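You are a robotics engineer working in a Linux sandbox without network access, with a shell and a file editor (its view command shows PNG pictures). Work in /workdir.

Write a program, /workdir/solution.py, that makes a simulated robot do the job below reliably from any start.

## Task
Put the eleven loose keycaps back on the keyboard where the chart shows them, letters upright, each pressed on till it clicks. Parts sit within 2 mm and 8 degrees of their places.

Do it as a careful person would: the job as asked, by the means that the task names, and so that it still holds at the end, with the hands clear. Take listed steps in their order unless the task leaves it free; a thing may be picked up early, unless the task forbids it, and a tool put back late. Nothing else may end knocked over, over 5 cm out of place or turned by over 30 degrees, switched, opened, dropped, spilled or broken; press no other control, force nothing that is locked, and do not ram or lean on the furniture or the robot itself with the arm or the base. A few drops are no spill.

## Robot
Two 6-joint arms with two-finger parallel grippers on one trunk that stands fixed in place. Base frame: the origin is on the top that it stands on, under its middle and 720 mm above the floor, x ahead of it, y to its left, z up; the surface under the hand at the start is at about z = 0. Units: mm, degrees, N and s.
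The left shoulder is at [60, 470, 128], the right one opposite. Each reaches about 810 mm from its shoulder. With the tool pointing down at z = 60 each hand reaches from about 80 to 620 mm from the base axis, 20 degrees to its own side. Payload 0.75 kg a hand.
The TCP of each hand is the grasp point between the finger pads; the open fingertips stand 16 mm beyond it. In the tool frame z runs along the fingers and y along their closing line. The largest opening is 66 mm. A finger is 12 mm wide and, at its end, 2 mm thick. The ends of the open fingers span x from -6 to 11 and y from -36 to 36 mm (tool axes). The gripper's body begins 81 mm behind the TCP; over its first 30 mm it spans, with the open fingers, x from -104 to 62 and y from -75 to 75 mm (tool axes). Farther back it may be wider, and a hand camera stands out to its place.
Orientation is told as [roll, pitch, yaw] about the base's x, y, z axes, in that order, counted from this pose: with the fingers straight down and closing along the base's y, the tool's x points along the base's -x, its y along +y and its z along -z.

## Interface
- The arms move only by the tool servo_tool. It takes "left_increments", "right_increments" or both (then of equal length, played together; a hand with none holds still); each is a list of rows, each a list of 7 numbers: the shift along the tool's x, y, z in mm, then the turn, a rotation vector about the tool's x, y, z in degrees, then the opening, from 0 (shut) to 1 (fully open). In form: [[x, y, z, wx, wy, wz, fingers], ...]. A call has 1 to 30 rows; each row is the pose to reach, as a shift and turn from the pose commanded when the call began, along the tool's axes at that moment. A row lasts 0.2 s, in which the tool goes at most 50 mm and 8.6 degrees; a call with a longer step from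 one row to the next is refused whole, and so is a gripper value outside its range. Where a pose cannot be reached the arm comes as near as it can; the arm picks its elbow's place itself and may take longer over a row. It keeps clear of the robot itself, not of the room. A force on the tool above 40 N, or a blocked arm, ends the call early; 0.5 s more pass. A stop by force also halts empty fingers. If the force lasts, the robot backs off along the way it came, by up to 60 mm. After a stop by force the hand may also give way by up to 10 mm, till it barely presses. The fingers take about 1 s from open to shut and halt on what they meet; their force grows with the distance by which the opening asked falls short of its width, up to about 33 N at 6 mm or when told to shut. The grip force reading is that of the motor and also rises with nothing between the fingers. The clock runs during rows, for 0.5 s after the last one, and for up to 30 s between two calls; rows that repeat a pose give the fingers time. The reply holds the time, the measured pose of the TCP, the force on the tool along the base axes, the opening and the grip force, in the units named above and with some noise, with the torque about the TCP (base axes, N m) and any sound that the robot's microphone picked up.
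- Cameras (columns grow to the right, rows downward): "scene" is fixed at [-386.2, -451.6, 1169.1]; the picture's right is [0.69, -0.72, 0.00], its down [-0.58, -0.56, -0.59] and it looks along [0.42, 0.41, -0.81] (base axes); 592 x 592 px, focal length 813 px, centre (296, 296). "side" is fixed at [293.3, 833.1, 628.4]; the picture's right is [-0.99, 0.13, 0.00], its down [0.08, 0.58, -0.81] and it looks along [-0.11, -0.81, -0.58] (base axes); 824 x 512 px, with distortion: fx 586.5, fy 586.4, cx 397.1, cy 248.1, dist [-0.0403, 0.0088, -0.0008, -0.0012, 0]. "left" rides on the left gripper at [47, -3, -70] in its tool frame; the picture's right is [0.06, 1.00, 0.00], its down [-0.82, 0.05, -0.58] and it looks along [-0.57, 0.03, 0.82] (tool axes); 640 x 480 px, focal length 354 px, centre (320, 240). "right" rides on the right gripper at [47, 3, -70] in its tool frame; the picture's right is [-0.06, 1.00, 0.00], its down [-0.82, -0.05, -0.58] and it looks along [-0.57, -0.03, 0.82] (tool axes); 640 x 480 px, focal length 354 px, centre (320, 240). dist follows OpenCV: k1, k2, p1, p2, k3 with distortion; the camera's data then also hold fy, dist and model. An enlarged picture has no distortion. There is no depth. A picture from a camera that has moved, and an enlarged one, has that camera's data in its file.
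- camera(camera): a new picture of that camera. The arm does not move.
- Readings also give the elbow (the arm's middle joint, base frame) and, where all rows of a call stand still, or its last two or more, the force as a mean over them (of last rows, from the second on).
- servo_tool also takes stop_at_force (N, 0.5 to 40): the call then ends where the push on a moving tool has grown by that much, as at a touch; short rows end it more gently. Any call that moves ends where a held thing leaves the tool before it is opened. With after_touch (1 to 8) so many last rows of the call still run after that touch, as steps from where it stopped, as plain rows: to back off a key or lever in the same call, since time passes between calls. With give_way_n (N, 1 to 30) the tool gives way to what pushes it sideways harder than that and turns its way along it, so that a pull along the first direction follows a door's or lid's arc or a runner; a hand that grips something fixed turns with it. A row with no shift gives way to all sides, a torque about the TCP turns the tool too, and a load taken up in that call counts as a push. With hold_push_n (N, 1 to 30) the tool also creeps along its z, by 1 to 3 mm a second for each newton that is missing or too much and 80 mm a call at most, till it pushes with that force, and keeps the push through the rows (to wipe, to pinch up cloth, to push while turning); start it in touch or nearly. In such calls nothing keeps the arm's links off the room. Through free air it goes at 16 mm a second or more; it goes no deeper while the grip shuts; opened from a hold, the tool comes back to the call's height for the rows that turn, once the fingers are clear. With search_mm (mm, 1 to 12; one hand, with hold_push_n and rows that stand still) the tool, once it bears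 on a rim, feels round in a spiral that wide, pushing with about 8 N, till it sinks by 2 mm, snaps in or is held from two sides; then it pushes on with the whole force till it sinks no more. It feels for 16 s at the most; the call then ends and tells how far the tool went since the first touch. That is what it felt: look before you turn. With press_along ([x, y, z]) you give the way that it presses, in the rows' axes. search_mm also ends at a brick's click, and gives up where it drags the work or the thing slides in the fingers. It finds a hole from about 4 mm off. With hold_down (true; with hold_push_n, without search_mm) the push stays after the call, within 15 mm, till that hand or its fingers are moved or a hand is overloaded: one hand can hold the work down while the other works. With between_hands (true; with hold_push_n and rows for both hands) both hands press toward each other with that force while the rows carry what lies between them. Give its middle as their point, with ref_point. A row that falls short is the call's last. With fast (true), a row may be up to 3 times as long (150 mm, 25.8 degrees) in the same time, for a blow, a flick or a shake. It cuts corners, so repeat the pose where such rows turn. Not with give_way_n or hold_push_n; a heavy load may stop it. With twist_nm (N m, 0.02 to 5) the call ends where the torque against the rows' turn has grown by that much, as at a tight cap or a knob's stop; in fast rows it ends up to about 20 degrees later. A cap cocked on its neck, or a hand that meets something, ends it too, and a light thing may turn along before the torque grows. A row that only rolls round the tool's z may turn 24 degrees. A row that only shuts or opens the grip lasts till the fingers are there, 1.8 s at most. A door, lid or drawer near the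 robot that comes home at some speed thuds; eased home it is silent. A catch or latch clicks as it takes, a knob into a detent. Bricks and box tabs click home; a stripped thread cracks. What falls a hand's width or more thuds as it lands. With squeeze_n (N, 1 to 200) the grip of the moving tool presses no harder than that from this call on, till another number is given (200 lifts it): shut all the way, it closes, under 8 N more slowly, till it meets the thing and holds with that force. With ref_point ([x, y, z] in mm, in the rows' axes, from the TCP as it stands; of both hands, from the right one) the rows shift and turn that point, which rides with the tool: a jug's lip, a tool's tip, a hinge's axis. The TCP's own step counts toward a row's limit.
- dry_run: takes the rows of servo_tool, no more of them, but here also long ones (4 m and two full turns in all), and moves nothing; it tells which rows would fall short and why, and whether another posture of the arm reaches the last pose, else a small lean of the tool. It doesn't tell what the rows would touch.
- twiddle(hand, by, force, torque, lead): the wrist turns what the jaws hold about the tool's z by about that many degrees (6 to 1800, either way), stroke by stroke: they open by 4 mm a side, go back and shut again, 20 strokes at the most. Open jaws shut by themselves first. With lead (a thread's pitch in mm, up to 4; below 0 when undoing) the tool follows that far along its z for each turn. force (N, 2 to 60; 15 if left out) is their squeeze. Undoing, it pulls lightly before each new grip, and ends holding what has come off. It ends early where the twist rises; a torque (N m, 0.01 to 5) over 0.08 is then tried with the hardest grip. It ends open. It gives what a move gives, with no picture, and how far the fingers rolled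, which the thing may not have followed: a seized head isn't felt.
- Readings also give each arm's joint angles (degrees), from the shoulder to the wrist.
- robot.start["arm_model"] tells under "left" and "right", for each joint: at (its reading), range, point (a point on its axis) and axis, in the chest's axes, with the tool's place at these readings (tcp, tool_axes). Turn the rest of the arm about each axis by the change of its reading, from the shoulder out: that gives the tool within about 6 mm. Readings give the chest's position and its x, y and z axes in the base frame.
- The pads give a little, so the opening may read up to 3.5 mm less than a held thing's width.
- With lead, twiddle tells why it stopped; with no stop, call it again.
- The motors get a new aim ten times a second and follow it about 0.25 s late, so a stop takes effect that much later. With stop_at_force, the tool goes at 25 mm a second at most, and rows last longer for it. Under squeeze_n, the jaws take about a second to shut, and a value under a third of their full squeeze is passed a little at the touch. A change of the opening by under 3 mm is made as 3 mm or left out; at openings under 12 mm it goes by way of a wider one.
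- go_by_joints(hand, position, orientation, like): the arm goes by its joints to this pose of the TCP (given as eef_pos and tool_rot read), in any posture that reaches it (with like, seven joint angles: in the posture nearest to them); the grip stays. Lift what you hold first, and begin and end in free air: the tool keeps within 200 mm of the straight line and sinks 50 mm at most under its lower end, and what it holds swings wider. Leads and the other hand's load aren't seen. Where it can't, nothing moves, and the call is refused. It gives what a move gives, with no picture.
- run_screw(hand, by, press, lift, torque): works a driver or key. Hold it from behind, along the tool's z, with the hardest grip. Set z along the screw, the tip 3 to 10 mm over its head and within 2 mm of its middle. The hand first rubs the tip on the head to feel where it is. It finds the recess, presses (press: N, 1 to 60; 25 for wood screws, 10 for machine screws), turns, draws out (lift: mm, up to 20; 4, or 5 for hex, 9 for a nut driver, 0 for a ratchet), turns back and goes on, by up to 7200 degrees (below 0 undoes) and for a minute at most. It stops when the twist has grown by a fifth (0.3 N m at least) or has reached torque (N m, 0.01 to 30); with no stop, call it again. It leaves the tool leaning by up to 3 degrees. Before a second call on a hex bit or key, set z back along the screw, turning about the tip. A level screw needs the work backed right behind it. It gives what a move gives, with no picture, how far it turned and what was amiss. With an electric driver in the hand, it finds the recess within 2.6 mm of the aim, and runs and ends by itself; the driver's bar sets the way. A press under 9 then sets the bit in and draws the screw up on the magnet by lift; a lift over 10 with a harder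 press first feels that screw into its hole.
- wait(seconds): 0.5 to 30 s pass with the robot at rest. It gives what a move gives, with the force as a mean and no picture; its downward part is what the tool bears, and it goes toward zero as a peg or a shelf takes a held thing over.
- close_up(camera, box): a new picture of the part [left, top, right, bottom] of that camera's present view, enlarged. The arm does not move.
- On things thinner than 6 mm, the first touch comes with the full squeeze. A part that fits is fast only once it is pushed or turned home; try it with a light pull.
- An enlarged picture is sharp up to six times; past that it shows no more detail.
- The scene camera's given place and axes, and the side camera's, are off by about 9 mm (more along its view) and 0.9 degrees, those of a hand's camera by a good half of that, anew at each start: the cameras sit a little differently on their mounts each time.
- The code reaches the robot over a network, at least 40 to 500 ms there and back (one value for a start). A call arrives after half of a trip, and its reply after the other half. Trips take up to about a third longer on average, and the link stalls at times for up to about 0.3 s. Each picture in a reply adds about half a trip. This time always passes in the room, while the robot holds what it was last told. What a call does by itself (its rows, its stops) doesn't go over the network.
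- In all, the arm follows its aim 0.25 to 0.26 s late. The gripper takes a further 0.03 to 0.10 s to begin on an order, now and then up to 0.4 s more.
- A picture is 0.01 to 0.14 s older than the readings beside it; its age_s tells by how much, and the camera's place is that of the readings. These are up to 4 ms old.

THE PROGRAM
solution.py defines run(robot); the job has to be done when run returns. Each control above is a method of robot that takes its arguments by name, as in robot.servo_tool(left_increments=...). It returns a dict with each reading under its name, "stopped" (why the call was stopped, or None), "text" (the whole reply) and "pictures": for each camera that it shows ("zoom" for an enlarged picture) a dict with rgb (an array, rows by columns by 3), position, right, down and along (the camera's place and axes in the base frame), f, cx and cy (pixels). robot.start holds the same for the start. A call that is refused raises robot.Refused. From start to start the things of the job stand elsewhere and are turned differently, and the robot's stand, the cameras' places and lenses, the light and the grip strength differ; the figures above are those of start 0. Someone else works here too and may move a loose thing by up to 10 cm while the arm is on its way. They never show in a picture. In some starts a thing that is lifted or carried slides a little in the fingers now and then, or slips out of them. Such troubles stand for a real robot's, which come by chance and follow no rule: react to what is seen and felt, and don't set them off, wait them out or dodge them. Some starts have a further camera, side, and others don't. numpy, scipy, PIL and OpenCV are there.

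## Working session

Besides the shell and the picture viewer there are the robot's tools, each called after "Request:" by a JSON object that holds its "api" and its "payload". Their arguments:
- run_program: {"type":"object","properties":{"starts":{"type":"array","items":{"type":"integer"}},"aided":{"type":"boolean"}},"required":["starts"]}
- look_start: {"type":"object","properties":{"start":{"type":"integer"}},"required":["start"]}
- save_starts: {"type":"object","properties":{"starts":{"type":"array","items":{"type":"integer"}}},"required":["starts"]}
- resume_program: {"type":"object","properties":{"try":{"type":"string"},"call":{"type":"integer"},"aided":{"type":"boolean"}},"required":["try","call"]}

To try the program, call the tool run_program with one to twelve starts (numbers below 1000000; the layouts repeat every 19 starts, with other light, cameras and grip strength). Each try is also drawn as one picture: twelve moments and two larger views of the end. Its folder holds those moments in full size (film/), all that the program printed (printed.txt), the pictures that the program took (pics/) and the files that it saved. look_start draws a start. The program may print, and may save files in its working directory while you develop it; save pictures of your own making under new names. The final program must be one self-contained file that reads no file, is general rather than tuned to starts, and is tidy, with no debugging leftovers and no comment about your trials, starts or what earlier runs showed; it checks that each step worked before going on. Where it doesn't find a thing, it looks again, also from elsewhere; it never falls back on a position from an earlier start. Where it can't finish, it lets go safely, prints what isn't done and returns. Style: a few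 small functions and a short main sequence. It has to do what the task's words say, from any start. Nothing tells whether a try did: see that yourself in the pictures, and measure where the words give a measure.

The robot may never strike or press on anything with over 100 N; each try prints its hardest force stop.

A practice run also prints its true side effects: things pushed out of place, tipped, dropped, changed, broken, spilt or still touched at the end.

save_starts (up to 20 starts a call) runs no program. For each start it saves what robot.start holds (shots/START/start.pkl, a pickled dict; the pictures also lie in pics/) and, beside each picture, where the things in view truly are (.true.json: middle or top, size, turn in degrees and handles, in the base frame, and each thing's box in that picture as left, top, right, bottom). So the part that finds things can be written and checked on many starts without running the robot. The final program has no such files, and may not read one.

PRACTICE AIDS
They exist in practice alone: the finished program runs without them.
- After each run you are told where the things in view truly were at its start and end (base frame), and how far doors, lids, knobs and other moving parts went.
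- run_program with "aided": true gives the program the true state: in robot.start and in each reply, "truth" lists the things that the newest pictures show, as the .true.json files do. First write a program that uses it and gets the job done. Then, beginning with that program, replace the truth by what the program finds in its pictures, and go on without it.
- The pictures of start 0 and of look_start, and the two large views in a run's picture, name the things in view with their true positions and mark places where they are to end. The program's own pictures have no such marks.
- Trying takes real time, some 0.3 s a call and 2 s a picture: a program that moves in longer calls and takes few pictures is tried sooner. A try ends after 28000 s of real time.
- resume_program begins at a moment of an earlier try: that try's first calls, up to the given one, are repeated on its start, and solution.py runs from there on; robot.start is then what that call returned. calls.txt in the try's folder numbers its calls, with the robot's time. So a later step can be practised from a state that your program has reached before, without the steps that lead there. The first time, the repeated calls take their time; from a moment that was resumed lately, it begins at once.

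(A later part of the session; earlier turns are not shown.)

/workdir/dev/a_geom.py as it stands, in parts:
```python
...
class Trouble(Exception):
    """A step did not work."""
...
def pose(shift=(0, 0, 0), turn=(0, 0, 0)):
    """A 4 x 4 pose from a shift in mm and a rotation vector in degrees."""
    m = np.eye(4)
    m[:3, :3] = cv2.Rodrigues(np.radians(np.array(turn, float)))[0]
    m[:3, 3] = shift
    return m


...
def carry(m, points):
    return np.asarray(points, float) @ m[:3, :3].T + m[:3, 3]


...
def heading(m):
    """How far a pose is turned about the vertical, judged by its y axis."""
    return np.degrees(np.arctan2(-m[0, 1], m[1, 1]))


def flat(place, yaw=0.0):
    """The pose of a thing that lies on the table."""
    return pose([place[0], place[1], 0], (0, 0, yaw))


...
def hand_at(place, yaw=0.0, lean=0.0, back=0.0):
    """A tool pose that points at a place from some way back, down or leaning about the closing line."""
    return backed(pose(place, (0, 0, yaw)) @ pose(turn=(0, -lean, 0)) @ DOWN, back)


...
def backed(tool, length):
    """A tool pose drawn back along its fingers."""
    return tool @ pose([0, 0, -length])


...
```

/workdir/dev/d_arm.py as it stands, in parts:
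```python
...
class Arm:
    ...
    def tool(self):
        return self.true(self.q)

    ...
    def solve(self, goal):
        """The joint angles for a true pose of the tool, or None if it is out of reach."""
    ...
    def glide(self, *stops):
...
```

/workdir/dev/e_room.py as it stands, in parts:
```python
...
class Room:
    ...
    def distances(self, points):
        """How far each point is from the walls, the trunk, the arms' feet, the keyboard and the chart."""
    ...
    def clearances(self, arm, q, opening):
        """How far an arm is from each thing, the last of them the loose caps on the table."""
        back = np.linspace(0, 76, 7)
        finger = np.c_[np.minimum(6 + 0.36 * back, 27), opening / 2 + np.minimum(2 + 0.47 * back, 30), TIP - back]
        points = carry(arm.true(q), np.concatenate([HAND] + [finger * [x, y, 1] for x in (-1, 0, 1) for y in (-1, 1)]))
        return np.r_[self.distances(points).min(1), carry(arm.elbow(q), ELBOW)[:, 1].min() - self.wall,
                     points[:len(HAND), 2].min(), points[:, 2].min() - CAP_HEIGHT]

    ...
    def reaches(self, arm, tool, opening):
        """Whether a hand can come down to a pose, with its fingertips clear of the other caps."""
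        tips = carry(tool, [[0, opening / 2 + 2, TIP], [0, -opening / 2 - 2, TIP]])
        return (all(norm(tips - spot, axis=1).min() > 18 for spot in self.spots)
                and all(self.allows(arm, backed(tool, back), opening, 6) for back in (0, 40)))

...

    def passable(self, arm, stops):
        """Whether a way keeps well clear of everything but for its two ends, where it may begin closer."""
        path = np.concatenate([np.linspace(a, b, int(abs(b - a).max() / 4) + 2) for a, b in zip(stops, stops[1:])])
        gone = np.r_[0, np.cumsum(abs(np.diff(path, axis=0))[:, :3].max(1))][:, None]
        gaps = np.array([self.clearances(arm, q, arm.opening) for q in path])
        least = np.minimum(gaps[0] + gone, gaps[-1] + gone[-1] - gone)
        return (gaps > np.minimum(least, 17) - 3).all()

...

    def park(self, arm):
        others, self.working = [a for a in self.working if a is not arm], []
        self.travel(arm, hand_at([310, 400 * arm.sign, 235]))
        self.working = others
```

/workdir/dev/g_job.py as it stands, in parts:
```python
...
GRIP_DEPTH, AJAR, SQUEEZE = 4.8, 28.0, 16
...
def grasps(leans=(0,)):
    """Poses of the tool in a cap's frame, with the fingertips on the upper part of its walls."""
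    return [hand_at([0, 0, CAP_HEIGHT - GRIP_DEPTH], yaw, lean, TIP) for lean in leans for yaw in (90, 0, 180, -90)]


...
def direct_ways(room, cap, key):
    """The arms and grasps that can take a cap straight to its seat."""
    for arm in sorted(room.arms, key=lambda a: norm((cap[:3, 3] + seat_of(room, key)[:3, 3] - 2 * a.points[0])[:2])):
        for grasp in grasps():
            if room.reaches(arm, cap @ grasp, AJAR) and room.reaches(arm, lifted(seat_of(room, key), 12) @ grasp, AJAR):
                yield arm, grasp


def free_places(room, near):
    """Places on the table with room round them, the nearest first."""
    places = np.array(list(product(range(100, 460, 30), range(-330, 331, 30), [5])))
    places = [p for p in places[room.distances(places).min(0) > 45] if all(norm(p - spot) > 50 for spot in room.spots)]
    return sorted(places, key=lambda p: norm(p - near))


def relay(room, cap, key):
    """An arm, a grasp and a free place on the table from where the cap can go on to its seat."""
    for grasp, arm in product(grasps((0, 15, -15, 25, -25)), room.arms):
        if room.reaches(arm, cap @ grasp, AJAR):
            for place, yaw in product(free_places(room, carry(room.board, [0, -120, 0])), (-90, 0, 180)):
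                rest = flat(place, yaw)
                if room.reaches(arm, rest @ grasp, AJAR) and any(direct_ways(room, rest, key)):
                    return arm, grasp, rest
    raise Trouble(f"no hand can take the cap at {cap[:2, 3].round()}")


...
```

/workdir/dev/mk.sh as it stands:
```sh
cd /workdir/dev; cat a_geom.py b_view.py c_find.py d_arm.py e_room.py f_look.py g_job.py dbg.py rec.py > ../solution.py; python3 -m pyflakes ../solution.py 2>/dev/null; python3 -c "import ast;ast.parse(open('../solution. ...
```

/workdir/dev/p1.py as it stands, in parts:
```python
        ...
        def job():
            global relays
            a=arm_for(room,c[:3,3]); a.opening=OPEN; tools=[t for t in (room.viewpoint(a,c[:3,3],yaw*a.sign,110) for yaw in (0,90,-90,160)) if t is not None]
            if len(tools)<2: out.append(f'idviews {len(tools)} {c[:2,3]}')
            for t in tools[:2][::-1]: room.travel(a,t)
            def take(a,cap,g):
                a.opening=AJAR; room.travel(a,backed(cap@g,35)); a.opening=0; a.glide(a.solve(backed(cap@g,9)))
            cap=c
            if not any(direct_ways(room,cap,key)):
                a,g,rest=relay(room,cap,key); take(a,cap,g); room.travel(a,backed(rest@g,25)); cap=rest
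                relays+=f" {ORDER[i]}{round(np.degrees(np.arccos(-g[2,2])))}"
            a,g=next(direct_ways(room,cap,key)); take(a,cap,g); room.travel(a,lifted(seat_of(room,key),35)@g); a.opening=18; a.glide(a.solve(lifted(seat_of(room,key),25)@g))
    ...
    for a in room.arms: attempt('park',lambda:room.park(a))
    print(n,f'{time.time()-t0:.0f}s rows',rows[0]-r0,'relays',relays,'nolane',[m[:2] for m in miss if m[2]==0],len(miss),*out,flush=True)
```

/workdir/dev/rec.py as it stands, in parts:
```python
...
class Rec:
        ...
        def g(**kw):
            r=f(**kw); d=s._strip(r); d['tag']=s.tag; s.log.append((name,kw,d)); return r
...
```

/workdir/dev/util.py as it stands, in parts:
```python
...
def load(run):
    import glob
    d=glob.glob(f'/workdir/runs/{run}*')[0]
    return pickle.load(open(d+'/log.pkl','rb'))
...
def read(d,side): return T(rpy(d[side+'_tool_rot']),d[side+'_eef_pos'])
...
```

```bash
cd /workdir/dev; python3 - <<'E'
def sub(f,a,b):
    s=open(f).read(); assert s.count(a)==1,(f,a,s.count(a)); open(f,'w').write(s.replace(a,b))
s=open('e_room.py').read()
a=s.index('    def passable'); b=s.index('    def park')
s=s[:a]+'''    def passable(self, arm, stops, margin):
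        """Whether a way keeps a margin from everything, but for its two ends, which may lie closer."""
        path = np.concatenate([np.linspace(a, b, int(abs(b - a).max() / 4) + 2) for a, b in zip(stops, stops[1:])])
        gone = np.r_[0, np.cumsum(abs(np.diff(path, axis=0))[:, :3].max(1))][:, None] * margin / 16
        gaps = np.array([self.clearances(arm, q, arm.opening) for q in path])
        return (gaps > np.minimum(np.minimum(gaps[0] + gone, gaps[-1] + gone[-1] - gone) - 3, margin)).all()

    def routes(self, arm, here, goal):
        """Ways between two poses, the low and short ones first."""
        def raised(tool, height):
            return backed(tool, max(height - tool[2, 3], 0) / -tool[2, 2])

        def outward(tool):
            away = (tool[:3, 3] - arm.points[0]) * [1, 1, 0]
            return pose(away * max(300 / norm(away) - 1, 0)) @ tool

        for z in (48, 80, 130, 190, 240):
            first, last = raised(here, z), raised(goal, z)
            yield [first, last, goal]
            yield [first, outward(first), outward(last), last, goal]
        for (z, top), (x, y), like in product(((48, 60), (80, 90), (48, 150), (80, 230), (130, 230), (240, 240)),
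                                              ((290, 260), (380, 380), (170, 150)), (here, goal)):
            yield [raised(here, z), hand_at([x, y * arm.sign, top], heading(like)), raised(goal, z), goal]

    def travel(self, arm, goal):
        """Takes a hand to a pose by a way that is clear, once the other hand is out of the way."""
        for other in [a for a in self.working if a is not arm]:
            self.park(other)
        self.working = [arm]
        for margin in (14, 5):
            for route in self.routes(arm, arm.tool, goal):
                stops = [arm.solve(tool) for tool in route]
                if all(q is not None for q in stops) and self.passable(arm, [arm.q] + stops, margin):
                    return arm.glide(*stops)
        raise Trouble(f"the {arm.side} hand has no clear way to {goal[:3, 3].round()}")

'''+s[b:]
open('e_room.py','w').write(s)
sub('g_job.py','''range(100, 460, 30), range(-330, 331, 30), [5])))
    places = [p for p in places[room.distances(places).min(0) > 45]''','''range(70, 460, 25), range(-325, 326, 25), [5])))
    places = [p for p in places[room.distances(places).min(0) > 40]''')
sub('g_job.py','''    for grasp, arm in product(grasps((0, 15, -15, 25, -25)), room.arms):
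        if room.reaches(arm, cap @ grasp, AJAR):
            for place, yaw in product(free_places(room, carry(room.board, [0, -120, 0])), (-90, 0, 180)):
                rest = flat(place, yaw)
                if room.reaches(arm, rest @ grasp, AJAR) and any(direct_ways(room, rest, key)):
                    return arm, grasp, rest
''','''    ways = [(arm, grasp) for grasp in grasps((0, 15, -15, 25, -25)) for arm in room.arms
            if room.reaches(arm, cap @ grasp, AJAR)][:4]
    for place, yaw in product(free_places(room, carry(room.board, [0, -120, 0])) if ways else [], (-90, 0, 180, 90)):
        rest = flat(place, yaw)
        for arm, grasp in ways if any(direct_ways(room, rest, key)) else []:
            if room.reaches(arm, rest @ grasp, AJAR):
                return arm, grasp, rest
''')
sub('p1.py','''relays+=f" {ORDER[i]}{round(np.degrees(np.arccos(-g[2,2])))}"''','''relays+=f" {ORDER[i]}{round(np.degrees(np.arccos(-g[2,2])))}{a.side[0]}({rest[0,3]:.0f},{rest[1,3]:.0f})"''')
sub('p1.py',"'nolane',[m[:2] for m in miss if m[2]==0],len(miss),*out","*out[:3]")
E
(python3 p1.py 1 0 1 2 3 4 5 6 7 8 9 > /tmp/o1 2>&1 & python3 p1.py 0 10 11 12 13 14 15 16 17 18 4 > /tmp/o2 2>&1; wait); cat /tmp/o1 /tmp/o2 | cut -c1-320
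```

```text
0 16s rows 1060 relays  Q0r(220,50) Y0r(220,50) F0r(220,50) C0r(220,50) B0r(220,50)
1 13s rows 948 relays  Y0r(220,0) F0r(220,0) C0r(220,50)
2 15s rows 950 relays  Y0r(220,50) A0r(220,50) K0r(220,50)
3 13s rows 919 relays  Q15r(120,50) C0r(120,50)
4 28s rows 1023 relays  Q0r(95,75) Y15r(95,75) F15r(95,75) chartviews 1
5 14s rows 951 relays  Y0r(220,50) F0r(220,50) C0r(220,50)
6 14s rows 810 relays  Q0r(170,0)
7 14s rows 925 relays  Q0r(170,0) Y15r(170,0)
8 20s rows 980 relays  Q0r(120,50) R15l(120,50) F15r(120,50) C0r(120,50) B25l(120,50)
9 14s rows 965 relays  Y0r(220,50) F0r(220,50) C0r(220,50)
10 14s rows 905 relays  Q0r(120,50)
11 18s rows 1004 relays  Q0r(120,50) E15l(120,50) K15l(120,50) C0r(120,50)
12 15s rows 1048 relays  Q15r(220,-50) E25l(220,-50) G0l(220,-50)
13 17s rows 955 relays  Q0r(120,0) F15r(120,0) B15r(120,0)
14 13s rows 932 relays  Y0r(220,50) F0r(220,50) C0r(220,50)
15 16s rows 992 relays  Q0r(120,50) P15r(120,50) C0r(120,50)
16 17s rows 952 relays  Y0r(220,50) P15r(220,50) F0r(220,50) C0r(220,50)
17 16s rows 1052 relays  Q0r(220,50) Y0r(220,50) F0r(220,50) C0r(220,50)
18 15s rows 970 relays  Q0r(220,50) F0r(220,50) C0r(220,50)
4 30s rows 1018 relays  Q0r(95,75) Y15r(95,75) F15r(95,75)
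```

```bash
cd /workdir/dev; sh mk.sh; df -h /workdir | tail -1
```

```text
/dev/vda        252G  2.1G   80G   3% /
```

Request:
{"api": "run_program", "payload": {"starts": [20,21,22,23,26,27,30,31,32,35,36,37], "aided": true}}

```text
start 20: the program ran to its end; ended at 672 s after 589 calls; force stops 1, the hardest at 42 N; side effects: none; picture: runs/012_start20/film.png
truly, at the start (base frame, mm): keycap middle [175.0, -102.0, 5.0], turned -60.0 degrees; keycap middle [282.0, 419.0, 5.0], turned 142.0 degrees; keycap middle [413.0, 371.0, 5.0], turned 9.0 degrees; keycap middle [348.0, -186.0, 5.0], turned -42.0 degrees; keycap middle [494.0, -303.0, 5.0], turned -3.0 degrees; keycap middle [441.0, 249.0, 5.0], turned 11.0 degrees; keycap middle [322.0, -257.0, 5.0], turned -75.0 degrees; keycap middle [217.0, 257.0, 5.0], turned 73.0 degrees; keycap middle [209.0, 52.0, 5.0], turned 176.0 degrees; keycap middle [410.0, -152.0, 5.0], turned -66.0 degrees; keycap middle [141.0, 12.0, 5.0], turned 68.0 degrees; keyboard middle [342.0, 40.0, 16.0], turned -90.0 degrees; layout chart middle [567.0, -17.0, 89.0], turned -95.0 degrees
truly, at the end (base frame, mm): keycap middle [355.0, 149.0, 27.0], turned -89.0 degrees; keycap middle [356.0, 111.0, 27.0], turned -89.0 degrees; keycap middle [357.0, 92.0, 28.0], turned -88.0 degrees; keycap middle [358.0, 54.0, 27.0], turned -88.0 degrees; keycap middle [360.0, -22.0, 27.0], turned -88.0 degrees; keycap middle [336.0, 144.0, 27.0], turned -89.0 degrees; keycap middle [338.0, 87.0, 27.0], turned -89.0 degrees; keycap middle [338.0, 68.0, 27.0], turned -89.0 degrees; keycap middle [340.0, 11.0, 27.0], turned -88.0 degrees; keycap middle [319.0, 96.0, 27.0], turned -88.0 degrees; keycap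 middle [320.0, 58.0, 27.0], turned -89.0 degrees; keyboard middle [339.0, 44.0, 16.0], turned -89.0 degrees

start 21: the program ran to its end; ended at 1087 s after 712 calls; force stops 1, the hardest at 40 N; side effects: none; picture: runs/012_start21/film.png
truly, at the start (base frame, mm): keycap middle [103.0, -123.0, 5.0], turned 139.0 degrees; keycap middle [329.0, 444.0, 5.0], turned 33.0 degrees; keycap middle [366.0, 290.0, 5.0], turned 178.0 degrees; keycap middle [355.0, -220.0, 5.0], turned 102.0 degrees; keycap middle [505.0, -345.0, 5.0], turned -178.0 degrees; keycap middle [437.0, 259.0, 5.0], turned 149.0 degrees; keycap middle [337.0, -307.0, 5.0], turned -49.0 degrees; keycap middle [389.0, 357.0, 5.0], turned 47.0 degrees; keycap middle [230.0, 242.0, 5.0], turned -15.0 degrees; keycap middle [316.0, -247.0, 5.0], turned 170.0 degrees; keycap middle [320.0, -182.0, 5.0], turned 122.0 degrees; keyboard middle [342.0, 40.0, 16.0], turned -90.0 degrees; layout chart middle [555.0, -12.0, 89.0], turned -97.0 degrees
truly, at the end (base frame, mm): keycap middle [356.0, 149.0, 27.0], turned -89.0 degrees; keycap middle [356.0, 100.0, 26.0], turned -180.0 degrees; keycap middle [338.0, 290.0, 8.0], turned 0.0 degrees; keycap middle [356.0, 54.0, 27.0], turned -89.0 degrees; keycap middle [357.0, -22.0, 27.0], turned -89.0 degrees; keycap middle [336.0, 145.0, 27.0], turned -88.0 degrees; keycap middle [335.0, -375.0, 5.0], turned 130.0 degrees; keycap middle [337.0, 68.0, 27.0], turned -90.0 degrees; keycap middle [338.0, 11.0, 27.0], turned -89.0 degrees; keycap middle [318.0, 96.0, 27.0], turned -89.0 degrees; keycap middle [315.0, 26.0, 36.0], turned 15.0 degrees; keyboard middle [337.0, 44.0, 16.0], turned -90.0 degrees

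start 22: the program ran to its end; ended at 896 s after 611 calls; force stops 0; side effects: none; picture: runs/012_start22/film.png
truly, at the start (base frame, mm): keycap middle [143.0, -260.0, 5.0], turned -60.0 degrees; keycap middle [414.0, 338.0, 5.0], turned 53.0 degrees; keycap middle [224.0, 257.0, 5.0], turned 93.0 degrees; keycap middle [292.0, -159.0, 5.0], turned -138.0 degrees; keycap middle [255.0, -200.0, 5.0], turned 33.0 degrees; keycap middle [350.0, 253.0, 5.0], turned 41.0 degrees; keycap middle [201.0, -252.0, 5.0], turned -13.0 degrees; keycap middle [60.0, 214.0, 5.0], turned 154.0 degrees; keycap middle [144.0, 136.0, 5.0], turned 15.0 degrees; keycap middle [398.0, -203.0, 5.0], turned -132.0 degrees; keycap middle [124.0, -81.0, 5.0], turned 78.0 degrees; layout chart middle [488.0, 83.0, 89.0], turned -88.0 degrees; keyboard middle [242.0, 40.0, 16.0], turned -90.0 degrees
truly, at the end (base frame, mm): keycap middle [258.0, 144.0, 27.0], turned -90.0 degrees; keycap middle [258.0, 106.0, 27.0], turned -90.0 degrees; keycap middle [258.0, 87.0, 27.0], turned -89.0 degrees; keycap middle [258.0, 48.0, 27.0], turned -89.0 degrees; keycap middle [259.0, -28.0, 27.0], turned -90.0 degrees; keycap middle [239.0, 139.0, 28.0], turned -91.0 degrees; keycap middle [239.0, 82.0, 27.0], turned -89.0 degrees; keycap middle [239.0, 63.0, 27.0], turned -90.0 degrees; keycap middle [240.0, 5.0, 27.0], turned -89.0 degrees; keycap middle [220.0, 91.0, 27.0], turned -90.0 degrees; keycap middle [220.0, 53.0, 27.0], turned -91.0 degrees; layout chart middle [488.0, 83.0, 89.0], turned -88.0 degrees; keyboard middle [239.0, 39.0, 16.0], turned -90.0 degrees

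start 23: the program ran to its end; ended at 332 s after 210 calls; force stops 0; side effects: none; picture: runs/012_start23/film.png
truly, at the start (base frame, mm): keycap middle [70.0, -182.0, 5.0], turned -27.0 degrees; keycap middle [254.0, 379.0, 5.0], turned -135.0 degrees; keycap middle [136.0, 335.0, 5.0], turned -114.0 degrees; keycap middle [78.0, -65.0, 5.0], turned 86.0 degrees; keycap middle [335.0, -299.0, 5.0], turned -128.0 degrees; keycap middle [319.0, 283.0, 5.0], turned -164.0 degrees; keycap middle [140.0, -309.0, 5.0], turned -135.0 degrees; keycap middle [71.0, 250.0, 5.0], turned 99.0 degrees; keycap middle [119.0, 227.0, 5.0], turned -104.0 degrees; keycap middle [267.0, -288.0, 5.0], turned 68.0 degrees; keycap middle [52.0, -134.0, 5.0], turned -77.0 degrees; layout chart middle [388.0, 3.0, 89.0], turned -102.0 degrees; keyboard middle [192.0, 40.0, 16.0], turned -90.0 degrees
truly, at the end (base frame, mm): keycap middle [70.0, -182.0, 5.0], turned -27.0 degrees; keycap middle [209.0, 113.0, 27.0], turned -89.0 degrees; keycap middle [136.0, 335.0, 5.0], turned -114.0 degrees; keycap middle [78.0, -65.0, 5.0], turned 86.0 degrees; keycap middle [335.0, -299.0, 5.0], turned -128.0 degrees; keycap middle [190.0, 147.0, 27.0], turned -89.0 degrees; keycap middle [140.0, -309.0, 5.0], turned -135.0 degrees; keycap middle [190.0, 70.0, 27.0], turned -90.0 degrees; keycap middle [191.0, 13.0, 27.0], turned -89.0 degrees; keycap middle [267.0, -288.0, 5.0], turned 68.0 degrees; keycap middle [52.0, -134.0, 5.0], turned -77.0 degrees; layout chart middle [388.0, 3.0, 89.0], turned -102.0 degrees
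FAILED

start 26: the program ran to its end; ended at 960 s after 706 calls; force stops 1, the hardest at 43 N; side effects: none; picture: runs/012_start26/film.png
truly, at the start (base frame, mm): keycap middle [215.0, -275.0, 5.0], turned -51.0 degrees; keycap middle [380.0, 329.0, 5.0], turned -86.0 degrees; keycap middle [308.0, 423.0, 5.0], turned 100.0 degrees; keycap middle [265.0, -191.0, 5.0], turned -62.0 degrees; keycap middle [350.0, -310.0, 5.0], turned -9.0 degrees; keycap middle [366.0, 260.0, 5.0], turned -29.0 degrees; keycap middle [273.0, -454.0, 5.0], turned 12.0 degrees; keycap middle [191.0, 81.0, 5.0], turned -15.0 degrees; keycap middle [320.0, 239.0, 5.0], turned -176.0 degrees; keycap middle [390.0, -278.0, 5.0], turned -38.0 degrees; keycap middle [165.0, -115.0, 5.0], turned 39.0 degrees; layout chart middle [453.0, -19.0, 89.0], turned -90.0 degrees; keyboard middle [292.0, -10.0, 16.0], turned -90.0 degrees
truly, at the end (base frame, mm): keycap middle [303.0, 93.0, 27.0], turned -89.0 degrees; keycap middle [303.0, 55.0, 27.0], turned -89.0 degrees; keycap middle [303.0, 36.0, 27.0], turned -90.0 degrees; keycap middle [303.0, -2.0, 27.0], turned -90.0 degrees; keycap middle [304.0, -78.0, 27.0], turned -89.0 degrees; keycap middle [284.0, 89.0, 27.0], turned -90.0 degrees; keycap middle [284.0, 32.0, 27.0], turned -90.0 degrees; keycap middle [284.0, 12.0, 28.0], turned -92.0 degrees; keycap middle [284.0, -45.0, 27.0], turned -90.0 degrees; keycap middle [265.0, 41.0, 27.0], turned -91.0 degrees; keycap middle [265.0, 3.0, 27.0], turned -90.0 degrees; layout chart middle [453.0, -19.0, 89.0], turned -90.0 degrees; keyboard middle [284.0, -11.0, 16.0], turned -90.0 degrees

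start 27: the program ran to its end; ended at 440 s after 327 calls; force stops 0; side effects: none; picture: runs/012_start27/film.png
truly, at the start (base frame, mm): keycap middle [203.0, -239.0, 5.0], turned -40.0 degrees; keycap middle [420.0, 359.0, 5.0], turned -40.0 degrees; keycap middle [110.0, 344.0, 5.0], turned 72.0 degrees; keycap middle [252.0, -157.0, 5.0], turned -116.0 degrees; keycap middle [333.0, -158.0, 5.0], turned -38.0 degrees; keycap middle [333.0, 263.0, 5.0], turned -134.0 degrees; keycap middle [146.0, -327.0, 5.0], turned -103.0 degrees; keycap middle [200.0, 300.0, 5.0], turned -64.0 degrees; keycap middle [63.0, 129.0, 5.0], turned 144.0 degrees; keycap middle [307.0, -204.0, 5.0], turned 90.0 degrees; keycap middle [78.0, -35.0, 5.0], turned -130.0 degrees; keyboard middle [242.0, 40.0, 16.0], turned -90.0 degrees; layout chart middle [484.0, 51.0, 89.0], turned -81.0 degrees
truly, at the end (base frame, mm): keycap middle [203.0, -239.0, 5.0], turned -40.0 degrees; keycap middle [353.0, 72.0, 5.0], turned -89.0 degrees; keycap middle [110.0, 344.0, 5.0], turned 72.0 degrees; keycap middle [252.0, -157.0, 5.0], turned -116.0 degrees; keycap middle [333.0, -158.0, 5.0], turned -38.0 degrees; keycap middle [241.0, 142.0, 27.0], turned -90.0 degrees; keycap middle [278.0, 294.0, 5.0], turned -27.0 degrees; keycap middle [241.0, 65.0, 27.0], turned -90.0 degrees; keycap middle [353.0, 0.0, 5.0], turned -90.0 degrees; keycap middle [307.0, -204.0, 5.0], turned 90.0 degrees; keycap middle [78.0, -35.0, 5.0], turned -130.0 degrees; keyboard middle [241.0, 42.0, 16.0], turned -90.0 degrees; layout chart middle [484.0, 51.0, 89.0], turned -81.0 degrees
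FAILED

start 30: the program ran to its end; ended at 747 s after 640 calls; force stops 0; side effects: none; picture: runs/012_start30/film.png
truly, at the start (base frame, mm): keycap middle [318.0, -196.0, 5.0], turned 2.0 degrees; keycap middle [473.0, 261.0, 5.0], turned -111.0 degrees; keycap middle [229.0, 281.0, 5.0], turned 134.0 degrees; keycap middle [234.0, -146.0, 5.0], turned 171.0 degrees; keycap middle [217.0, -392.0, 5.0], turned 49.0 degrees; keycap middle [356.0, 168.0, 5.0], turned -136.0 degrees; keycap middle [343.0, -140.0, 5.0], turned 6.0 degrees; keycap middle [40.0, 214.0, 5.0], turned 111.0 degrees; keycap middle [160.0, 156.0, 5.0], turned 111.0 degrees; keycap middle [289.0, -160.0, 5.0], turned 18.0 degrees; keycap middle [112.0, -230.0, 5.0], turned 34.0 degrees; keyboard middle [242.0, 40.0, 16.0], turned -90.0 degrees; layout chart middle [495.0, -6.0, 89.0], turned -82.0 degrees
truly, at the end (base frame, mm): keycap middle [254.0, 152.0, 27.0], turned -89.0 degrees; keycap middle [254.0, 114.0, 27.0], turned -89.0 degrees; keycap middle [126.0, 254.0, 5.0], turned 124.0 degrees; keycap middle [256.0, 57.0, 27.0], turned -89.0 degrees; keycap middle [257.0, -19.0, 27.0], turned -89.0 degrees; keycap middle [235.0, 147.0, 27.0], turned -88.0 degrees; keycap middle [236.0, 90.0, 27.0], turned -88.0 degrees; keycap middle [236.0, 71.0, 27.0], turned -89.0 degrees; keycap middle [237.0, 14.0, 27.0], turned -89.0 degrees; keycap middle [217.0, 99.0, 27.0], turned -89.0 degrees; keycap middle [217.0, 61.0, 27.0], turned -88.0 degrees; keyboard middle [237.0, 47.0, 16.0], turned -89.0 degrees

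start 31: the program ran to its end; ended at 765 s after 435 calls; force stops 1, the hardest at 40 N; side effects: none; picture: runs/012_start31/film.png
truly, at the start (base frame, mm): keycap middle [82.0, -273.0, 5.0], turned 82.0 degrees; keycap middle [520.0, 186.0, 5.0], turned -173.0 degrees; keycap middle [317.0, 326.0, 5.0], turned -131.0 degrees; keycap middle [384.0, -264.0, 5.0], turned -98.0 degrees; keycap middle [424.0, -394.0, 5.0], turned -76.0 degrees; keycap middle [404.0, 211.0, 5.0], turned 154.0 degrees; keycap middle [299.0, -391.0, 5.0], turned 27.0 degrees; keycap middle [166.0, 154.0, 5.0], turned 132.0 degrees; keycap middle [125.0, 0.0, 5.0], turned 43.0 degrees; keycap middle [356.0, -417.0, 5.0], turned 83.0 degrees; keycap middle [247.0, -135.0, 5.0], turned -78.0 degrees; keyboard middle [342.0, -60.0, 16.0], turned -90.0 degrees; layout chart middle [486.0, -63.0, 89.0], turned -89.0 degrees
truly, at the end (base frame, mm): keycap middle [250.0, -57.0, 5.0], turned 10.0 degrees; keycap middle [520.0, 186.0, 5.0], turned -173.0 degrees; keycap middle [317.0, 326.0, 5.0], turned -131.0 degrees; keycap middle [359.0, -53.0, 27.0], turned -90.0 degrees; keycap middle [359.0, -129.0, 27.0], turned -90.0 degrees; keycap middle [404.0, 211.0, 5.0], turned 154.0 degrees; keycap middle [340.0, -20.0, 27.0], turned -90.0 degrees; keycap middle [166.0, 154.0, 5.0], turned 132.0 degrees; keycap middle [127.0, 1.0, 5.0], turned 43.0 degrees; keycap middle [321.0, -10.0, 27.0], turned -89.0 degrees; keycap middle [321.0, -49.0, 27.0], turned -90.0 degrees; keyboard middle [340.0, -63.0, 16.0], turned -90.0 degrees; layout chart middle [486.0, -63.0, 89.0], turned -89.0 degrees

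start 32: the program ran to its end; ended at 292 s after 167 calls; force stops 0; side effects: none; picture: runs/012_start32/film.png
truly, at the start (base frame, mm): keycap middle [237.0, -296.0, 5.0], turned -154.0 degrees; keycap middle [264.0, 340.0, 5.0], turned 156.0 degrees; keycap middle [131.0, 341.0, 5.0], turned -34.0 degrees; keycap middle [374.0, -202.0, 5.0], turned 29.0 degrees; keycap middle [244.0, -453.0, 5.0], turned -84.0 degrees; keycap middle [158.0, 169.0, 5.0], turned 82.0 degrees; keycap middle [162.0, -288.0, 5.0], turned 0.0 degrees; keycap middle [207.0, 349.0, 5.0], turned -177.0 degrees; keycap middle [90.0, 189.0, 5.0], turned 143.0 degrees; keycap middle [358.0, -271.0, 5.0], turned -32.0 degrees; keycap middle [116.0, -270.0, 5.0], turned 94.0 degrees; layout chart middle [450.0, 83.0, 89.0], turned -89.0 degrees
truly, at the end (base frame, mm): keycap middle [237.0, -296.0, 5.0], turned -154.0 degrees; keycap middle [264.0, 340.0, 5.0], turned 156.0 degrees; keycap middle [131.0, 341.0, 5.0], turned -34.0 degrees; keycap middle [374.0, -202.0, 5.0], turned 29.0 degrees; keycap middle [244.0, -453.0, 5.0], turned -84.0 degrees; keycap middle [239.0, 92.0, 27.0], turned -90.0 degrees; keycap middle [162.0, -288.0, 5.0], turned 0.0 degrees; keycap middle [207.0, 349.0, 5.0], turned -177.0 degrees; keycap middle [140.0, -50.0, 5.0], turned -89.0 degrees; keycap middle [358.0, -271.0, 5.0], turned -32.0 degrees; keycap middle [116.0, -270.0, 5.0], turned 94.0 degrees; layout chart middle [450.0, 83.0, 89.0], turned -89.0 degrees
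FAILED

start 35: the program ran to its end; ended at 817 s after 481 calls; force stops 1, the hardest at 40 N; side effects: none; picture: runs/012_start35/film.png
truly, at the start (base frame, mm): keycap middle [119.0, -81.0, 5.0], turned -68.0 degrees; keycap middle [337.0, 479.0, 5.0], turned 70.0 degrees; keycap middle [212.0, 260.0, 5.0], turned 31.0 degrees; keycap middle [293.0, -177.0, 5.0], turned -67.0 degrees; keycap middle [627.0, -278.0, 5.0], turned -37.0 degrees; keycap middle [429.0, 364.0, 5.0], turned -106.0 degrees; keycap middle [386.0, -257.0, 5.0], turned -73.0 degrees; keycap middle [368.0, 252.0, 5.0], turned -154.0 degrees; keycap middle [196.0, 207.0, 5.0], turned -165.0 degrees; keycap middle [414.0, -160.0, 5.0], turned -89.0 degrees; keycap middle [120.0, -36.0, 5.0], turned -117.0 degrees; keyboard middle [342.0, 40.0, 16.0], turned -90.0 degrees; layout chart middle [575.0, 5.0, 89.0], turned -95.0 degrees
truly, at the end (base frame, mm): keycap middle [119.0, -81.0, 5.0], turned -68.0 degrees; keycap middle [359.0, 110.0, 27.0], turned -90.0 degrees; keycap middle [185.0, 55.0, 8.0], turned -45.0 degrees; keycap middle [360.0, 53.0, 27.0], turned -91.0 degrees; keycap middle [627.0, -278.0, 5.0], turned -37.0 degrees; keycap middle [340.0, 143.0, 27.0], turned -90.0 degrees; keycap middle [386.0, -257.0, 5.0], turned -73.0 degrees; keycap middle [340.0, 67.0, 27.0], turned -89.0 degrees; keycap middle [341.0, 10.0, 27.0], turned -90.0 degrees; keycap middle [414.0, -160.0, 5.0], turned -89.0 degrees; keycap middle [120.0, -36.0, 5.0], turned -117.0 degrees; keyboard middle [341.0, 43.0, 16.0], turned -90.0 degrees

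start 36: the program ran to its end; ended at 836 s after 608 calls; force stops 0; side effects: none; picture: runs/012_start36/film.png
truly, at the start (base frame, mm): keycap middle [333.0, -212.0, 5.0], turned -56.0 degrees; keycap middle [447.0, 362.0, 5.0], turned 111.0 degrees; keycap middle [157.0, 320.0, 5.0], turned 44.0 degrees; keycap middle [341.0, -159.0, 5.0], turned -70.0 degrees; keycap middle [341.0, -402.0, 5.0], turned 4.0 degrees; keycap middle [457.0, 168.0, 5.0], turned -43.0 degrees; keycap middle [436.0, -183.0, 5.0], turned 35.0 degrees; keycap middle [425.0, 265.0, 5.0], turned 102.0 degrees; keycap middle [257.0, 200.0, 5.0], turned 99.0 degrees; keycap middle [427.0, -290.0, 5.0], turned -176.0 degrees; keycap middle [174.0, -74.0, 5.0], turned 22.0 degrees; keyboard middle [342.0, 40.0, 16.0], turned -90.0 degrees; layout chart middle [576.0, 72.0, 89.0], turned -86.0 degrees
truly, at the end (base frame, mm): keycap middle [351.0, 150.0, 27.0], turned -89.0 degrees; keycap middle [353.0, 112.0, 27.0], turned -88.0 degrees; keycap middle [353.0, 93.0, 27.0], turned -88.0 degrees; keycap middle [355.0, 55.0, 27.0], turned -89.0 degrees; keycap middle [357.0, -22.0, 27.0], turned -88.0 degrees; keycap middle [333.0, 144.0, 27.0], turned -88.0 degrees; keycap middle [335.0, 87.0, 27.0], turned -88.0 degrees; keycap middle [335.0, 68.0, 27.0], turned -88.0 degrees; keycap middle [337.0, 11.0, 27.0], turned -88.0 degrees; keycap middle [315.0, 96.0, 27.0], turned -88.0 degrees; keycap middle [317.0, 58.0, 27.0], turned -88.0 degrees; keyboard middle [336.0, 44.0, 16.0], turned -88.0 degrees

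start 37: the program ran to its end; ended at 1233 s after 800 calls; force stops 1, the hardest at 42 N; side effects: none; picture: runs/012_start37/film.png
truly, at the start (base frame, mm): keycap middle [404.0, -212.0, 5.0], turned 153.0 degrees; keycap middle [411.0, 316.0, 5.0], turned 31.0 degrees; keycap middle [230.0, 381.0, 5.0], turned -105.0 degrees; keycap middle [446.0, 95.0, 5.0], turned 2.0 degrees; keycap middle [433.0, -321.0, 5.0], turned -115.0 degrees; keycap middle [416.0, 262.0, 5.0], turned -47.0 degrees; keycap middle [297.0, -304.0, 5.0], turned -136.0 degrees; keycap middle [165.0, 342.0, 5.0], turned -50.0 degrees; keycap middle [133.0, 119.0, 5.0], turned 111.0 degrees; keycap middle [477.0, -252.0, 5.0], turned 105.0 degrees; keycap middle [213.0, -68.0, 5.0], turned 30.0 degrees; keyboard middle [342.0, 40.0, 16.0], turned -90.0 degrees; layout chart middle [568.0, 41.0, 89.0], turned -96.0 degrees
truly, at the end (base frame, mm): keycap middle [338.0, 165.0, 27.0], turned -87.0 degrees; keycap middle [341.0, 127.0, 27.0], turned -86.0 degrees; keycap middle [343.0, 108.0, 27.0], turned -86.0 degrees; keycap middle [345.0, 70.0, 27.0], turned -86.0 degrees; keycap middle [435.0, -215.0, 8.0], turned 77.0 degrees; keycap middle [320.0, 159.0, 27.0], turned -86.0 degrees; keycap middle [324.0, 102.0, 27.0], turned -86.0 degrees; keycap middle [325.0, 83.0, 27.0], turned -86.0 degrees; keycap middle [330.0, 26.0, 27.0], turned -85.0 degrees; keycap middle [304.0, 110.0, 27.0], turned -86.0 degrees; keycap middle [307.0, 72.0, 27.0], turned -85.0 degrees; keyboard middle [327.0, 59.0, 16.0], turned -86.0 degrees
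```

```bash
cd /workdir/runs; cat > ../dev/tr.sh <<'E'
# tr.sh RUN : troubles of a batch
for d in /workdir/runs/$1_*; do echo "== $(basename $d) $(grep -c '^try' $d/out.txt) tries $(grep -c '^held' $d/out.txt) held $(grep '^spots' $d/out.txt | head -1) $(grep '^LEFT' $d/out.txt)"; grep -A0 'TROUBLE\|Error\|Trouble:\|Refused' $d/out.txt | sed 's/TROUBLE //; s/ (the readings.*one//; s/; the commanded pose is now the measured one//; s/stopped in row//; s/the force on the tool passed its limit/force/' | cut -c1-${2:-110} | uniq -w 30 | head -${3:-14}; done
E
sh ../dev/tr.sh 012
```

```text
== 012_start20 16 tries 15 held spots 11 11 725 LEFT []
the cap did not click 512 [361. 150. 43.] 16.6
== 012_start21 7 tries 15 held spots 11 11 733 LEFT ['B', 'E', 'R', 'F']
the cap is not where it was 83 [345. -303. 53.] 27.9
--
the keyboard is not where it was 121 [325. 96. 56.] 15.0
--
 4 (left hand): the held thing left the tool 178 [370. 272. 54.] 0.0
--
 18 (left hand): the held thing left the tool 261 [361. 113. 81.] 0.0
--
no cap could be read at [342. 296.] 361 [332. 299. 112.] 66.0
--
no cap could be read at [266. 140.] 372 [258. 144. 111.] 66.0
--
 23 (right hand): the held thing left the tool 410 [273. -11. 85.] 0.0
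--
== 012_start22 12 tries 14 held spots 11 11 623 LEFT ['A']
 3 (left hand): the held thing left the tool 66 [66. 204. 51.] 0.0
--
 2 (left hand): the held thing left the tool 177 [236. 137. 52.] 0.0
== 012_start23 6 tries 4 held spots 11 11 572 
the fingers missed the cap 205 [135. 335. 29.] 0.0
Traceback (most recent call last): File "solution.py", line 1079, in run try: body(robot) ~~~~^^^^^^^ File "so
== 012_start26 19 tries 16 held spots 11 11 675 LEFT []
the cap has moved in the fingers 203 [311. 59. 58.] 16.2
--
 5 (left hand): the held thing left the tool 222 [312. 407. 85.] 0.0
--
the cap did not click 502 [309. -72. 42.] 15.9
--
the cap is not where it was 532 [170. 1. 49.] 28.1
--
 1 (left hand): the held thing left the tool 547 [194. 53. 26.] 0.8
== 012_start27 7 tries 6 held spots 11 11 623 
 17 (left hand): the held thing left the tool 113 [264. 143. 108.] 0.0
--
the cap did not click 215 [234. 7. 43.] 16.3
--
the cap has moved in the fingers 314 [252. 111. 54.] 16.3
--
the left hand has no clear way to [119. 83. 115.] 327 [122. 82. 110.] 66.0
Traceback (most recent call last): File "solution.py", line 1079, in run try: body(robot) ~~~~^^^^^^^ File "so
== 012_start30 18 tries 14 held spots 11 11 623 LEFT []
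the cap is not where it was 65 [147. 150. 51.] 27.9
== 012_start31 5 tries 6 held spots 11 11 724 LEFT ['Q', 'E', 'R', 'A', 'G', 'K']
 2 (right hand): the held thing left the tool 73 [123. -0. 30.] 0.0
--
 2 (right hand): the held thing left the tool 91 [82. -265. 35.] 0.0
--
 2 (right hand): the held thing left the tool 162 [352. -418. 32.] 0.0
--
 2 (right hand): the held thing left the tool 233 [81. -266. 32.] 0.0
--
 2 (right hand): force at 40 N 280 [79. -270. 22.] 14.2
--
 11 (right hand): the held thing left the tool 300 [113. -158. 53.] 0.5
--
no cap could be read at [252. -56.] 312 [242. -59. 107.] 66.0
--
== 012_start32 2 tries 2 held spots 11 11 631 
the cap has moved in the fingers 128 [248. -40. 56.] 13.9
--
the fingers missed the cap 164 [137. 341. 41.] 0.0
Traceback (most recent call last): File "solution.py", line 1079, in run try: body(robot) ~~~~^^^^^^^ File "so
== 012_start35 5 tries 7 held spots 11 11 723 LEFT ['B', 'Q', 'R', 'P', 'F', 'C']
 2 (left hand): force at 40 N 146 [194. 208. 21.] 14.9
--
 12 (left hand): the held thing left the tool 174 [311. 134. 80.] 0.7
--
no cap could be read at [185. 55.] 314 [177. 60. 109.] 65.7
--
no cap could be read at [183. 55.] 325 [177. 60. 108.] 65.7
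--
no cap could be read at [184. 56.] 336 [177. 61. 109.] 65.7
--
no cap could be read at [185. 54.] 347 [178. 59. 108.] 65.7
--
no cap could be read at [183. 55.] 358 [176. 59. 108.] 65.7
--
== 012_start36 12 tries 17 held spots 11 11 729 LEFT []
 2 (left hand): the held thing left the tool 137 [426. 266. 31.] 0.0
--
 13 (right hand): the held thing left the tool 262 [411. -151. 80.] 0.0
--
 2 (right hand): the held thing left the tool 277 [429. -290. 30.] 0.0
--
the cap has moved in the fingers 390 [344. 83. 55.] 13.7
== 012_start37 19 tries 16 held spots 11 11 716 LEFT ['P']
the cap is not where it was 171 [410. 261. 53.] 28.4
--
the cap did not click 371 [328. 150. 45.] 15.7
--
 7 (right hand): the held thing left the tool 466 [422. -137. 69.] 0.0
--
no cap could be read at [430. -214.] 699 [421. -215. 110.] 65.9
--
no cap could be read at [431. -215.] 710 [421. -216. 110.] 65.9
--
no cap could be read at [429. -213.] 721 [420. -214. 110.] 65.9
--
no cap could be read at [429. -215.] 732 [420. -216. 110.] 65.9
--
```

```bash
cd /workdir/dev; cat > gr.py <<'E'
import util,numpy as np,glob,pickle,sys
for f in sorted(glob.glob(f'/workdir/runs/{sys.argv[1]}_*/log.pkl')):
    L=pickle.load(open(f,'rb')); out=[]
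    for i,(n,kw,d) in enumerate(L):
        if 'squeeze_n' in kw:
            s='left' if 'left_increments' in kw else 'right'; p0=np.array(d[s+'_eef_pos'])
            if d[s+'_finger_gap']<5: continue
            res='ok'; gaps=[];gfs=[]
            for j in range(i,len(L)):
                m,k,e=L[j]
                if m!='servo_tool': continue
                if k.get(s+'_increments',[[0]*6+[1]])[-1][6]>0: break
                if e['stopped'] and ('left the' in e['stopped'] or j==i+1):
                    res='%s t%.0f d%.0f h%.0f'%('SLIP' if 'left the' in e['stopped'] else 'FORCE',e['clock']-d['clock'],np.linalg.norm(e[s+'_eef_pos']-p0),e[s+'_eef_pos'][2]-p0[2]); break
                gaps.append(e[s+'_finger_gap']); gfs.append(e[s+'_grip_force'])
            out.append('%s%.1f/%.0f%s %s'%(s[0],d[s+'_finger_gap'],d[s+'_grip_force'],'' if min(gfs)>10 else '!%.0f'%min(gfs),res if res!='ok' else ''))
    print(f.split('/')[3][4:],'|'.join(o.strip() for o in out))
E
python3 gr.py 012
```

```text
start20 l15.5/15|l14.8/14|l14.1/16|l15.5/15|l15.5/13|l15.5/15|r15.2/15|l15.2/14|r15.9/16|l14.4/17|r14.1/16|l14.8/17|l16.6/15|l15.9/16|r14.4/15
start21 r14.1/16|l15.2/16|l14.5/16|l15.6/14 SLIP t3 d42 h35|l15.4/15|l14.5/13|l14.1/15 SLIP t7 d342 h60|r15.4/15|l14.3/15|l15.4/14|r14.5/16 SLIP t7 d189 h65|r15.4/14|l14.1/15|r14.7/17|l14.3/15 SLIP t8 d182 h47|r15.4/14 SLIP t4 d110 h72
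start22 l14.6/14 SLIP t4 d33 h30|l14.9/14|l14.9/15|l14.6/15 SLIP t25 d163 h32|r16.6/14|l14.1/15|l14.2/15|l15.7/15|l14.1/16|r16.2/15|r15.0/14|r14.4/14|r16.2/14|r15.5/14
start23 l14.6/14|l16.0/15|l14.2/15|l15.1/15
start26 l15.2/14|l14.5/16|l14.0/14|l15.3/16|l13.3/15 SLIP t4 d64 h61|l14.8/14|l14.5/15|r15.3/15|l13.8/16|r14.3/14|r15.1/15|r16.2/16|r16.6/16|l15.4/15|r15.3/16|r15.8/14
start27 r16.7/16|l16.3/15 SLIP t7 d221 h89|l16.7/16|l15.3/16|l15.3/16|l15.6/16
start30 l14.5/14|l14.3/15|l15.2/14|l15.4/16|l15.6/15|l14.3/16|r16.3/15|l16.1/16|r13.6/14|r14.3/16|r14.1/14|r15.0/15|l15.4/15|r14.3/15
start31 r13.7/13 SLIP t2 d7 h6|r14.4/12 SLIP t2 d13 h13|r15.4/14|r15.4/13|r13.2/15 SLIP t2 d8 h7|r14.4/16|r14.4/15|r13.2/14 SLIP t2 d8 h8|r15.4/15|r15.8/16 FORCE t1 d2 h2|r15.4/15 SLIP t5 d88 h33
start32 l15.3/16|l16.0/16
start35 r14.9/15|l15.8/14|l15.8/14 FORCE t1 d1 h1|l13.9/14 SLIP t5 d175 h59|l15.2/16|l15.5/14|l15.5/15|l15.2/14
start36 l14.6/17|l13.7/14|l13.2/14 SLIP t2 d7 h6|l15.4/14|l14.3/16|l16.2/16|r14.6/13 SLIP t5 d263 h59|r14.6/13 SLIP t1 d10 h9|r14.6/14|l15.7/16|r14.6/15|l15.4/14|l15.1/15|r14.3/17|l16.0/16|l14.0/15|r14.3/16|r14.6/16|l15.1/15
start37 l15.4/14|l15.4/14|l16.2/15|l15.4/13|l14.6/14|l16.2/13|l15.9/15|l15.7/14|r15.1/13|l15.4/15|r14.6/13 SLIP t5 d191 h51|r15.9/13|l15.9/13|l14.6/13|r15.4/14|l15.4/14
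```

```bash
cd /workdir/dev; cat > gr2.py <<'E'
import re,glob,numpy as np,sys,plot,cv2
rows=[]
for f in sorted(glob.glob(f'/workdir/runs/{sys.argv[1]}_*/out.txt')):
    T=open(f).read().split('\n')
    for i,l in enumerate(T):
        if l.startswith('down'):
            v=[float(x) for x in re.findall(r'-?\d+\.?\d*',l)]
            if T[i+1].startswith('held'):
                h=[float(x) for x in re.findall(r'-?\d+\.?\d*',T[i+1])]
                k=next(t for t in T[i+2:] if t.startswith(('TROUBLE','cap','direct','LEFT','Trace','spots')))
                rows.append(v[:4]+h+[1 if 'left the' in k else 2 if 'moved in' in k else 0])
            else: print(f.split('/')[3],l,T[i+1][:70])
R=np.array(rows); np.set_printoptions(precision=2,suppress=True,linewidth=200)
print('dx dy dz capz | hx hy hz hyaw lx ly gap out'); print(R[R[:,-1]>0])
print('mean',R[R[:,-1]==0].mean(0),'\nstd',R[R[:,-1]==0].std(0))
for a,b in ((13,14.2),(14.2,14.8),(14.8,15.3),(15.3,15.8),(15.8,17)):
    m=(R[:,10]>=a)&(R[:,10]<b); print(a,m.sum(),'hz',R[m,6].mean().round(2),R[m,6].std().round(2),'dz',R[m,2].mean().round(2),'slip',(R[m,-1]==1).sum())
E
python3 gr2.py 012
```

```text
012_start21 down True [0.52 -0.01 -0.15] -0.32 [-1.15 1.34] TROUBLE stopped in row 1 (right hand): the force on the tool passed it
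012_start23 down False [0.44 1.11 -8.57] 0.21 [-1.08 1.34] TROUBLE the fingers missed the cap 205 [135. 335. 29.] 0.0
012_start26 down True [-0.81 -0.21 0.24] -0.22 [-1.27 1.36] TROUBLE stopped in row 1 (left hand): the held thing left the tool; th
012_start31 down True [-0.88 0.08 -0.28] 0.11 [-1.04 1.35] TROUBLE stopped in row 2 (right hand): the held thing left the tool; t
012_start31 down True [0.18 0. -0.51] 0.25 [-1.29 1.27] TROUBLE stopped in row 2 (right hand): the held thing left the tool; t
012_start31 down True [-0.6 0.35 -0.59] 0.52 [-1.23 1.33] TROUBLE stopped in row 2 (right hand): the held thing left the tool; t
012_start31 down True [0.69 0.8 -0.61] 0.07 [-1.28 1.27] TROUBLE stopped in row 2 (right hand): the held thing left the tool; t
012_start31 down True [0.25 0.13 0.61] 0.28 [-1.29 1.28] TROUBLE stopped in row 2 (right hand): the force on the tool passed it
012_start32 down False [-0.32 -0.23 -21.39] -0.51 [-1. 1.23] TROUBLE the fingers missed the cap 164 [137. 341. 41.] 0.0
012_start35 down True [-0.1 -0.49 0.87] 0.56 [-1.04 1.36] TROUBLE stopped in row 2 (left hand): the force on the tool passed its
012_start36 down True [0.46 -0.21 0.12] 0.34 [-1.37 1.35] TROUBLE stopped in row 2 (left hand): the held thing left the tool; th
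012_start36 down True [0.57 -0.33 1.07] 0.73 [-1.28 1.33] TROUBLE stopped in row 2 (right hand): the held thing left the tool; t
dx dy dz capz | hx hy hz hyaw lx ly gap out
[[-0.64  0.87  0.48  0.16 -0.01  0.38  1.53  0.18 -0.02  0.05 15.6   1.  ]
 [ 0.33 -0.77 -1.05 -0.28  0.01 -0.7  -1.3   0.62 -0.02  0.03 14.1   1.  ]
 [-0.63  0.83  1.1  -0.05  0.07  0.54  0.1   0.02 -0.04  0.03 14.5   1.  ]
 [-0.46  0.3   1.33  0.44 -0.28 -1.11 -0.79 -2.37  0.83  0.07 14.3   1.  ]
 [-0.02  0.38 -0.09 -0.28  0.07  0.23  1.11 -0.25  0.05  0.05 15.4   1.  ]
 [-0.47 -0.2  -1.05  1.03 -0.1   1.87 -0.14  0.07 -0.07  0.1  14.6   1.  ]
 [-0.14  0.23  0.16 -0.09 -0.1   1.7  -0.1  -0.02 -0.01  0.06 14.6   1.  ]
 [ 0.62  0.82  0.64 -0.13  0.03 -0.25  1.09  0.55 -0.04 -0.01 15.3   2.  ]
 [ 0.3   0.59 -1.07 -0.29  0.04 -0.59 -3.21  0.29 -0.04 -0.02 13.3   1.  ]
 [-0.37 -0.29  0.98  0.74 -0.01 -0.46  2.47 -0.14  0.1   0.04 16.3   1.  ]
 [ 0.86 -0.19  1.21 -0.81 -0.06  0.83  1.53  0.36 -0.04 -0.01 15.6   2.  ]
 [ 0.45  0.75  0.97 -0.01  0.12 -0.3   1.21 -0.11  0.04  0.06 15.4   1.  ]
 [ 0.42 -0.5   1.23  0.15 -0.03  1.81  1.93 -0.32 -0.01  0.01 16.    2.  ]
 [-0.24  0.33 -0.41  0.06  0.   -0.51 -1.54  0.19 -0.   -0.01 13.9   1.  ]
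 [ 0.77 -0.34  0.04  0.67  0.08  1.32  0.31 -0.12  0.03  0.08 14.6   1.  ]
 [ 0.21 -0.2   0.89 -0.47 -0.03  0.1   1.34 -0.    0.    0.03 15.4   2.  ]
 [ 0.1   0.52 -0.17 -3.78 -0.02  0.65 -0.14 -0.19 -0.01  0.02 14.6   1.  ]]
mean [ 0.04  0.03  0.06  0.09  0.01  0.08  0.45  0.05 -0.    0.04 15.03  0.  ] 
std [0.45 0.48 0.81 0.75 0.25 0.7  1.02 0.41 0.06 0.06 0.69 0.  ]
13 15 hz -1.62 0.66 dz -0.98 slip 3
14.2 40 hz -0.16 0.41 dz -0.15 slip 6
14.8 21 hz 0.62 0.24 dz 0.33 slip 0
15.3 39 hz 1.12 0.3 dz 0.46 slip 3
15.8 17 hz 1.83 0.6 dz 0.45 slip 1
```

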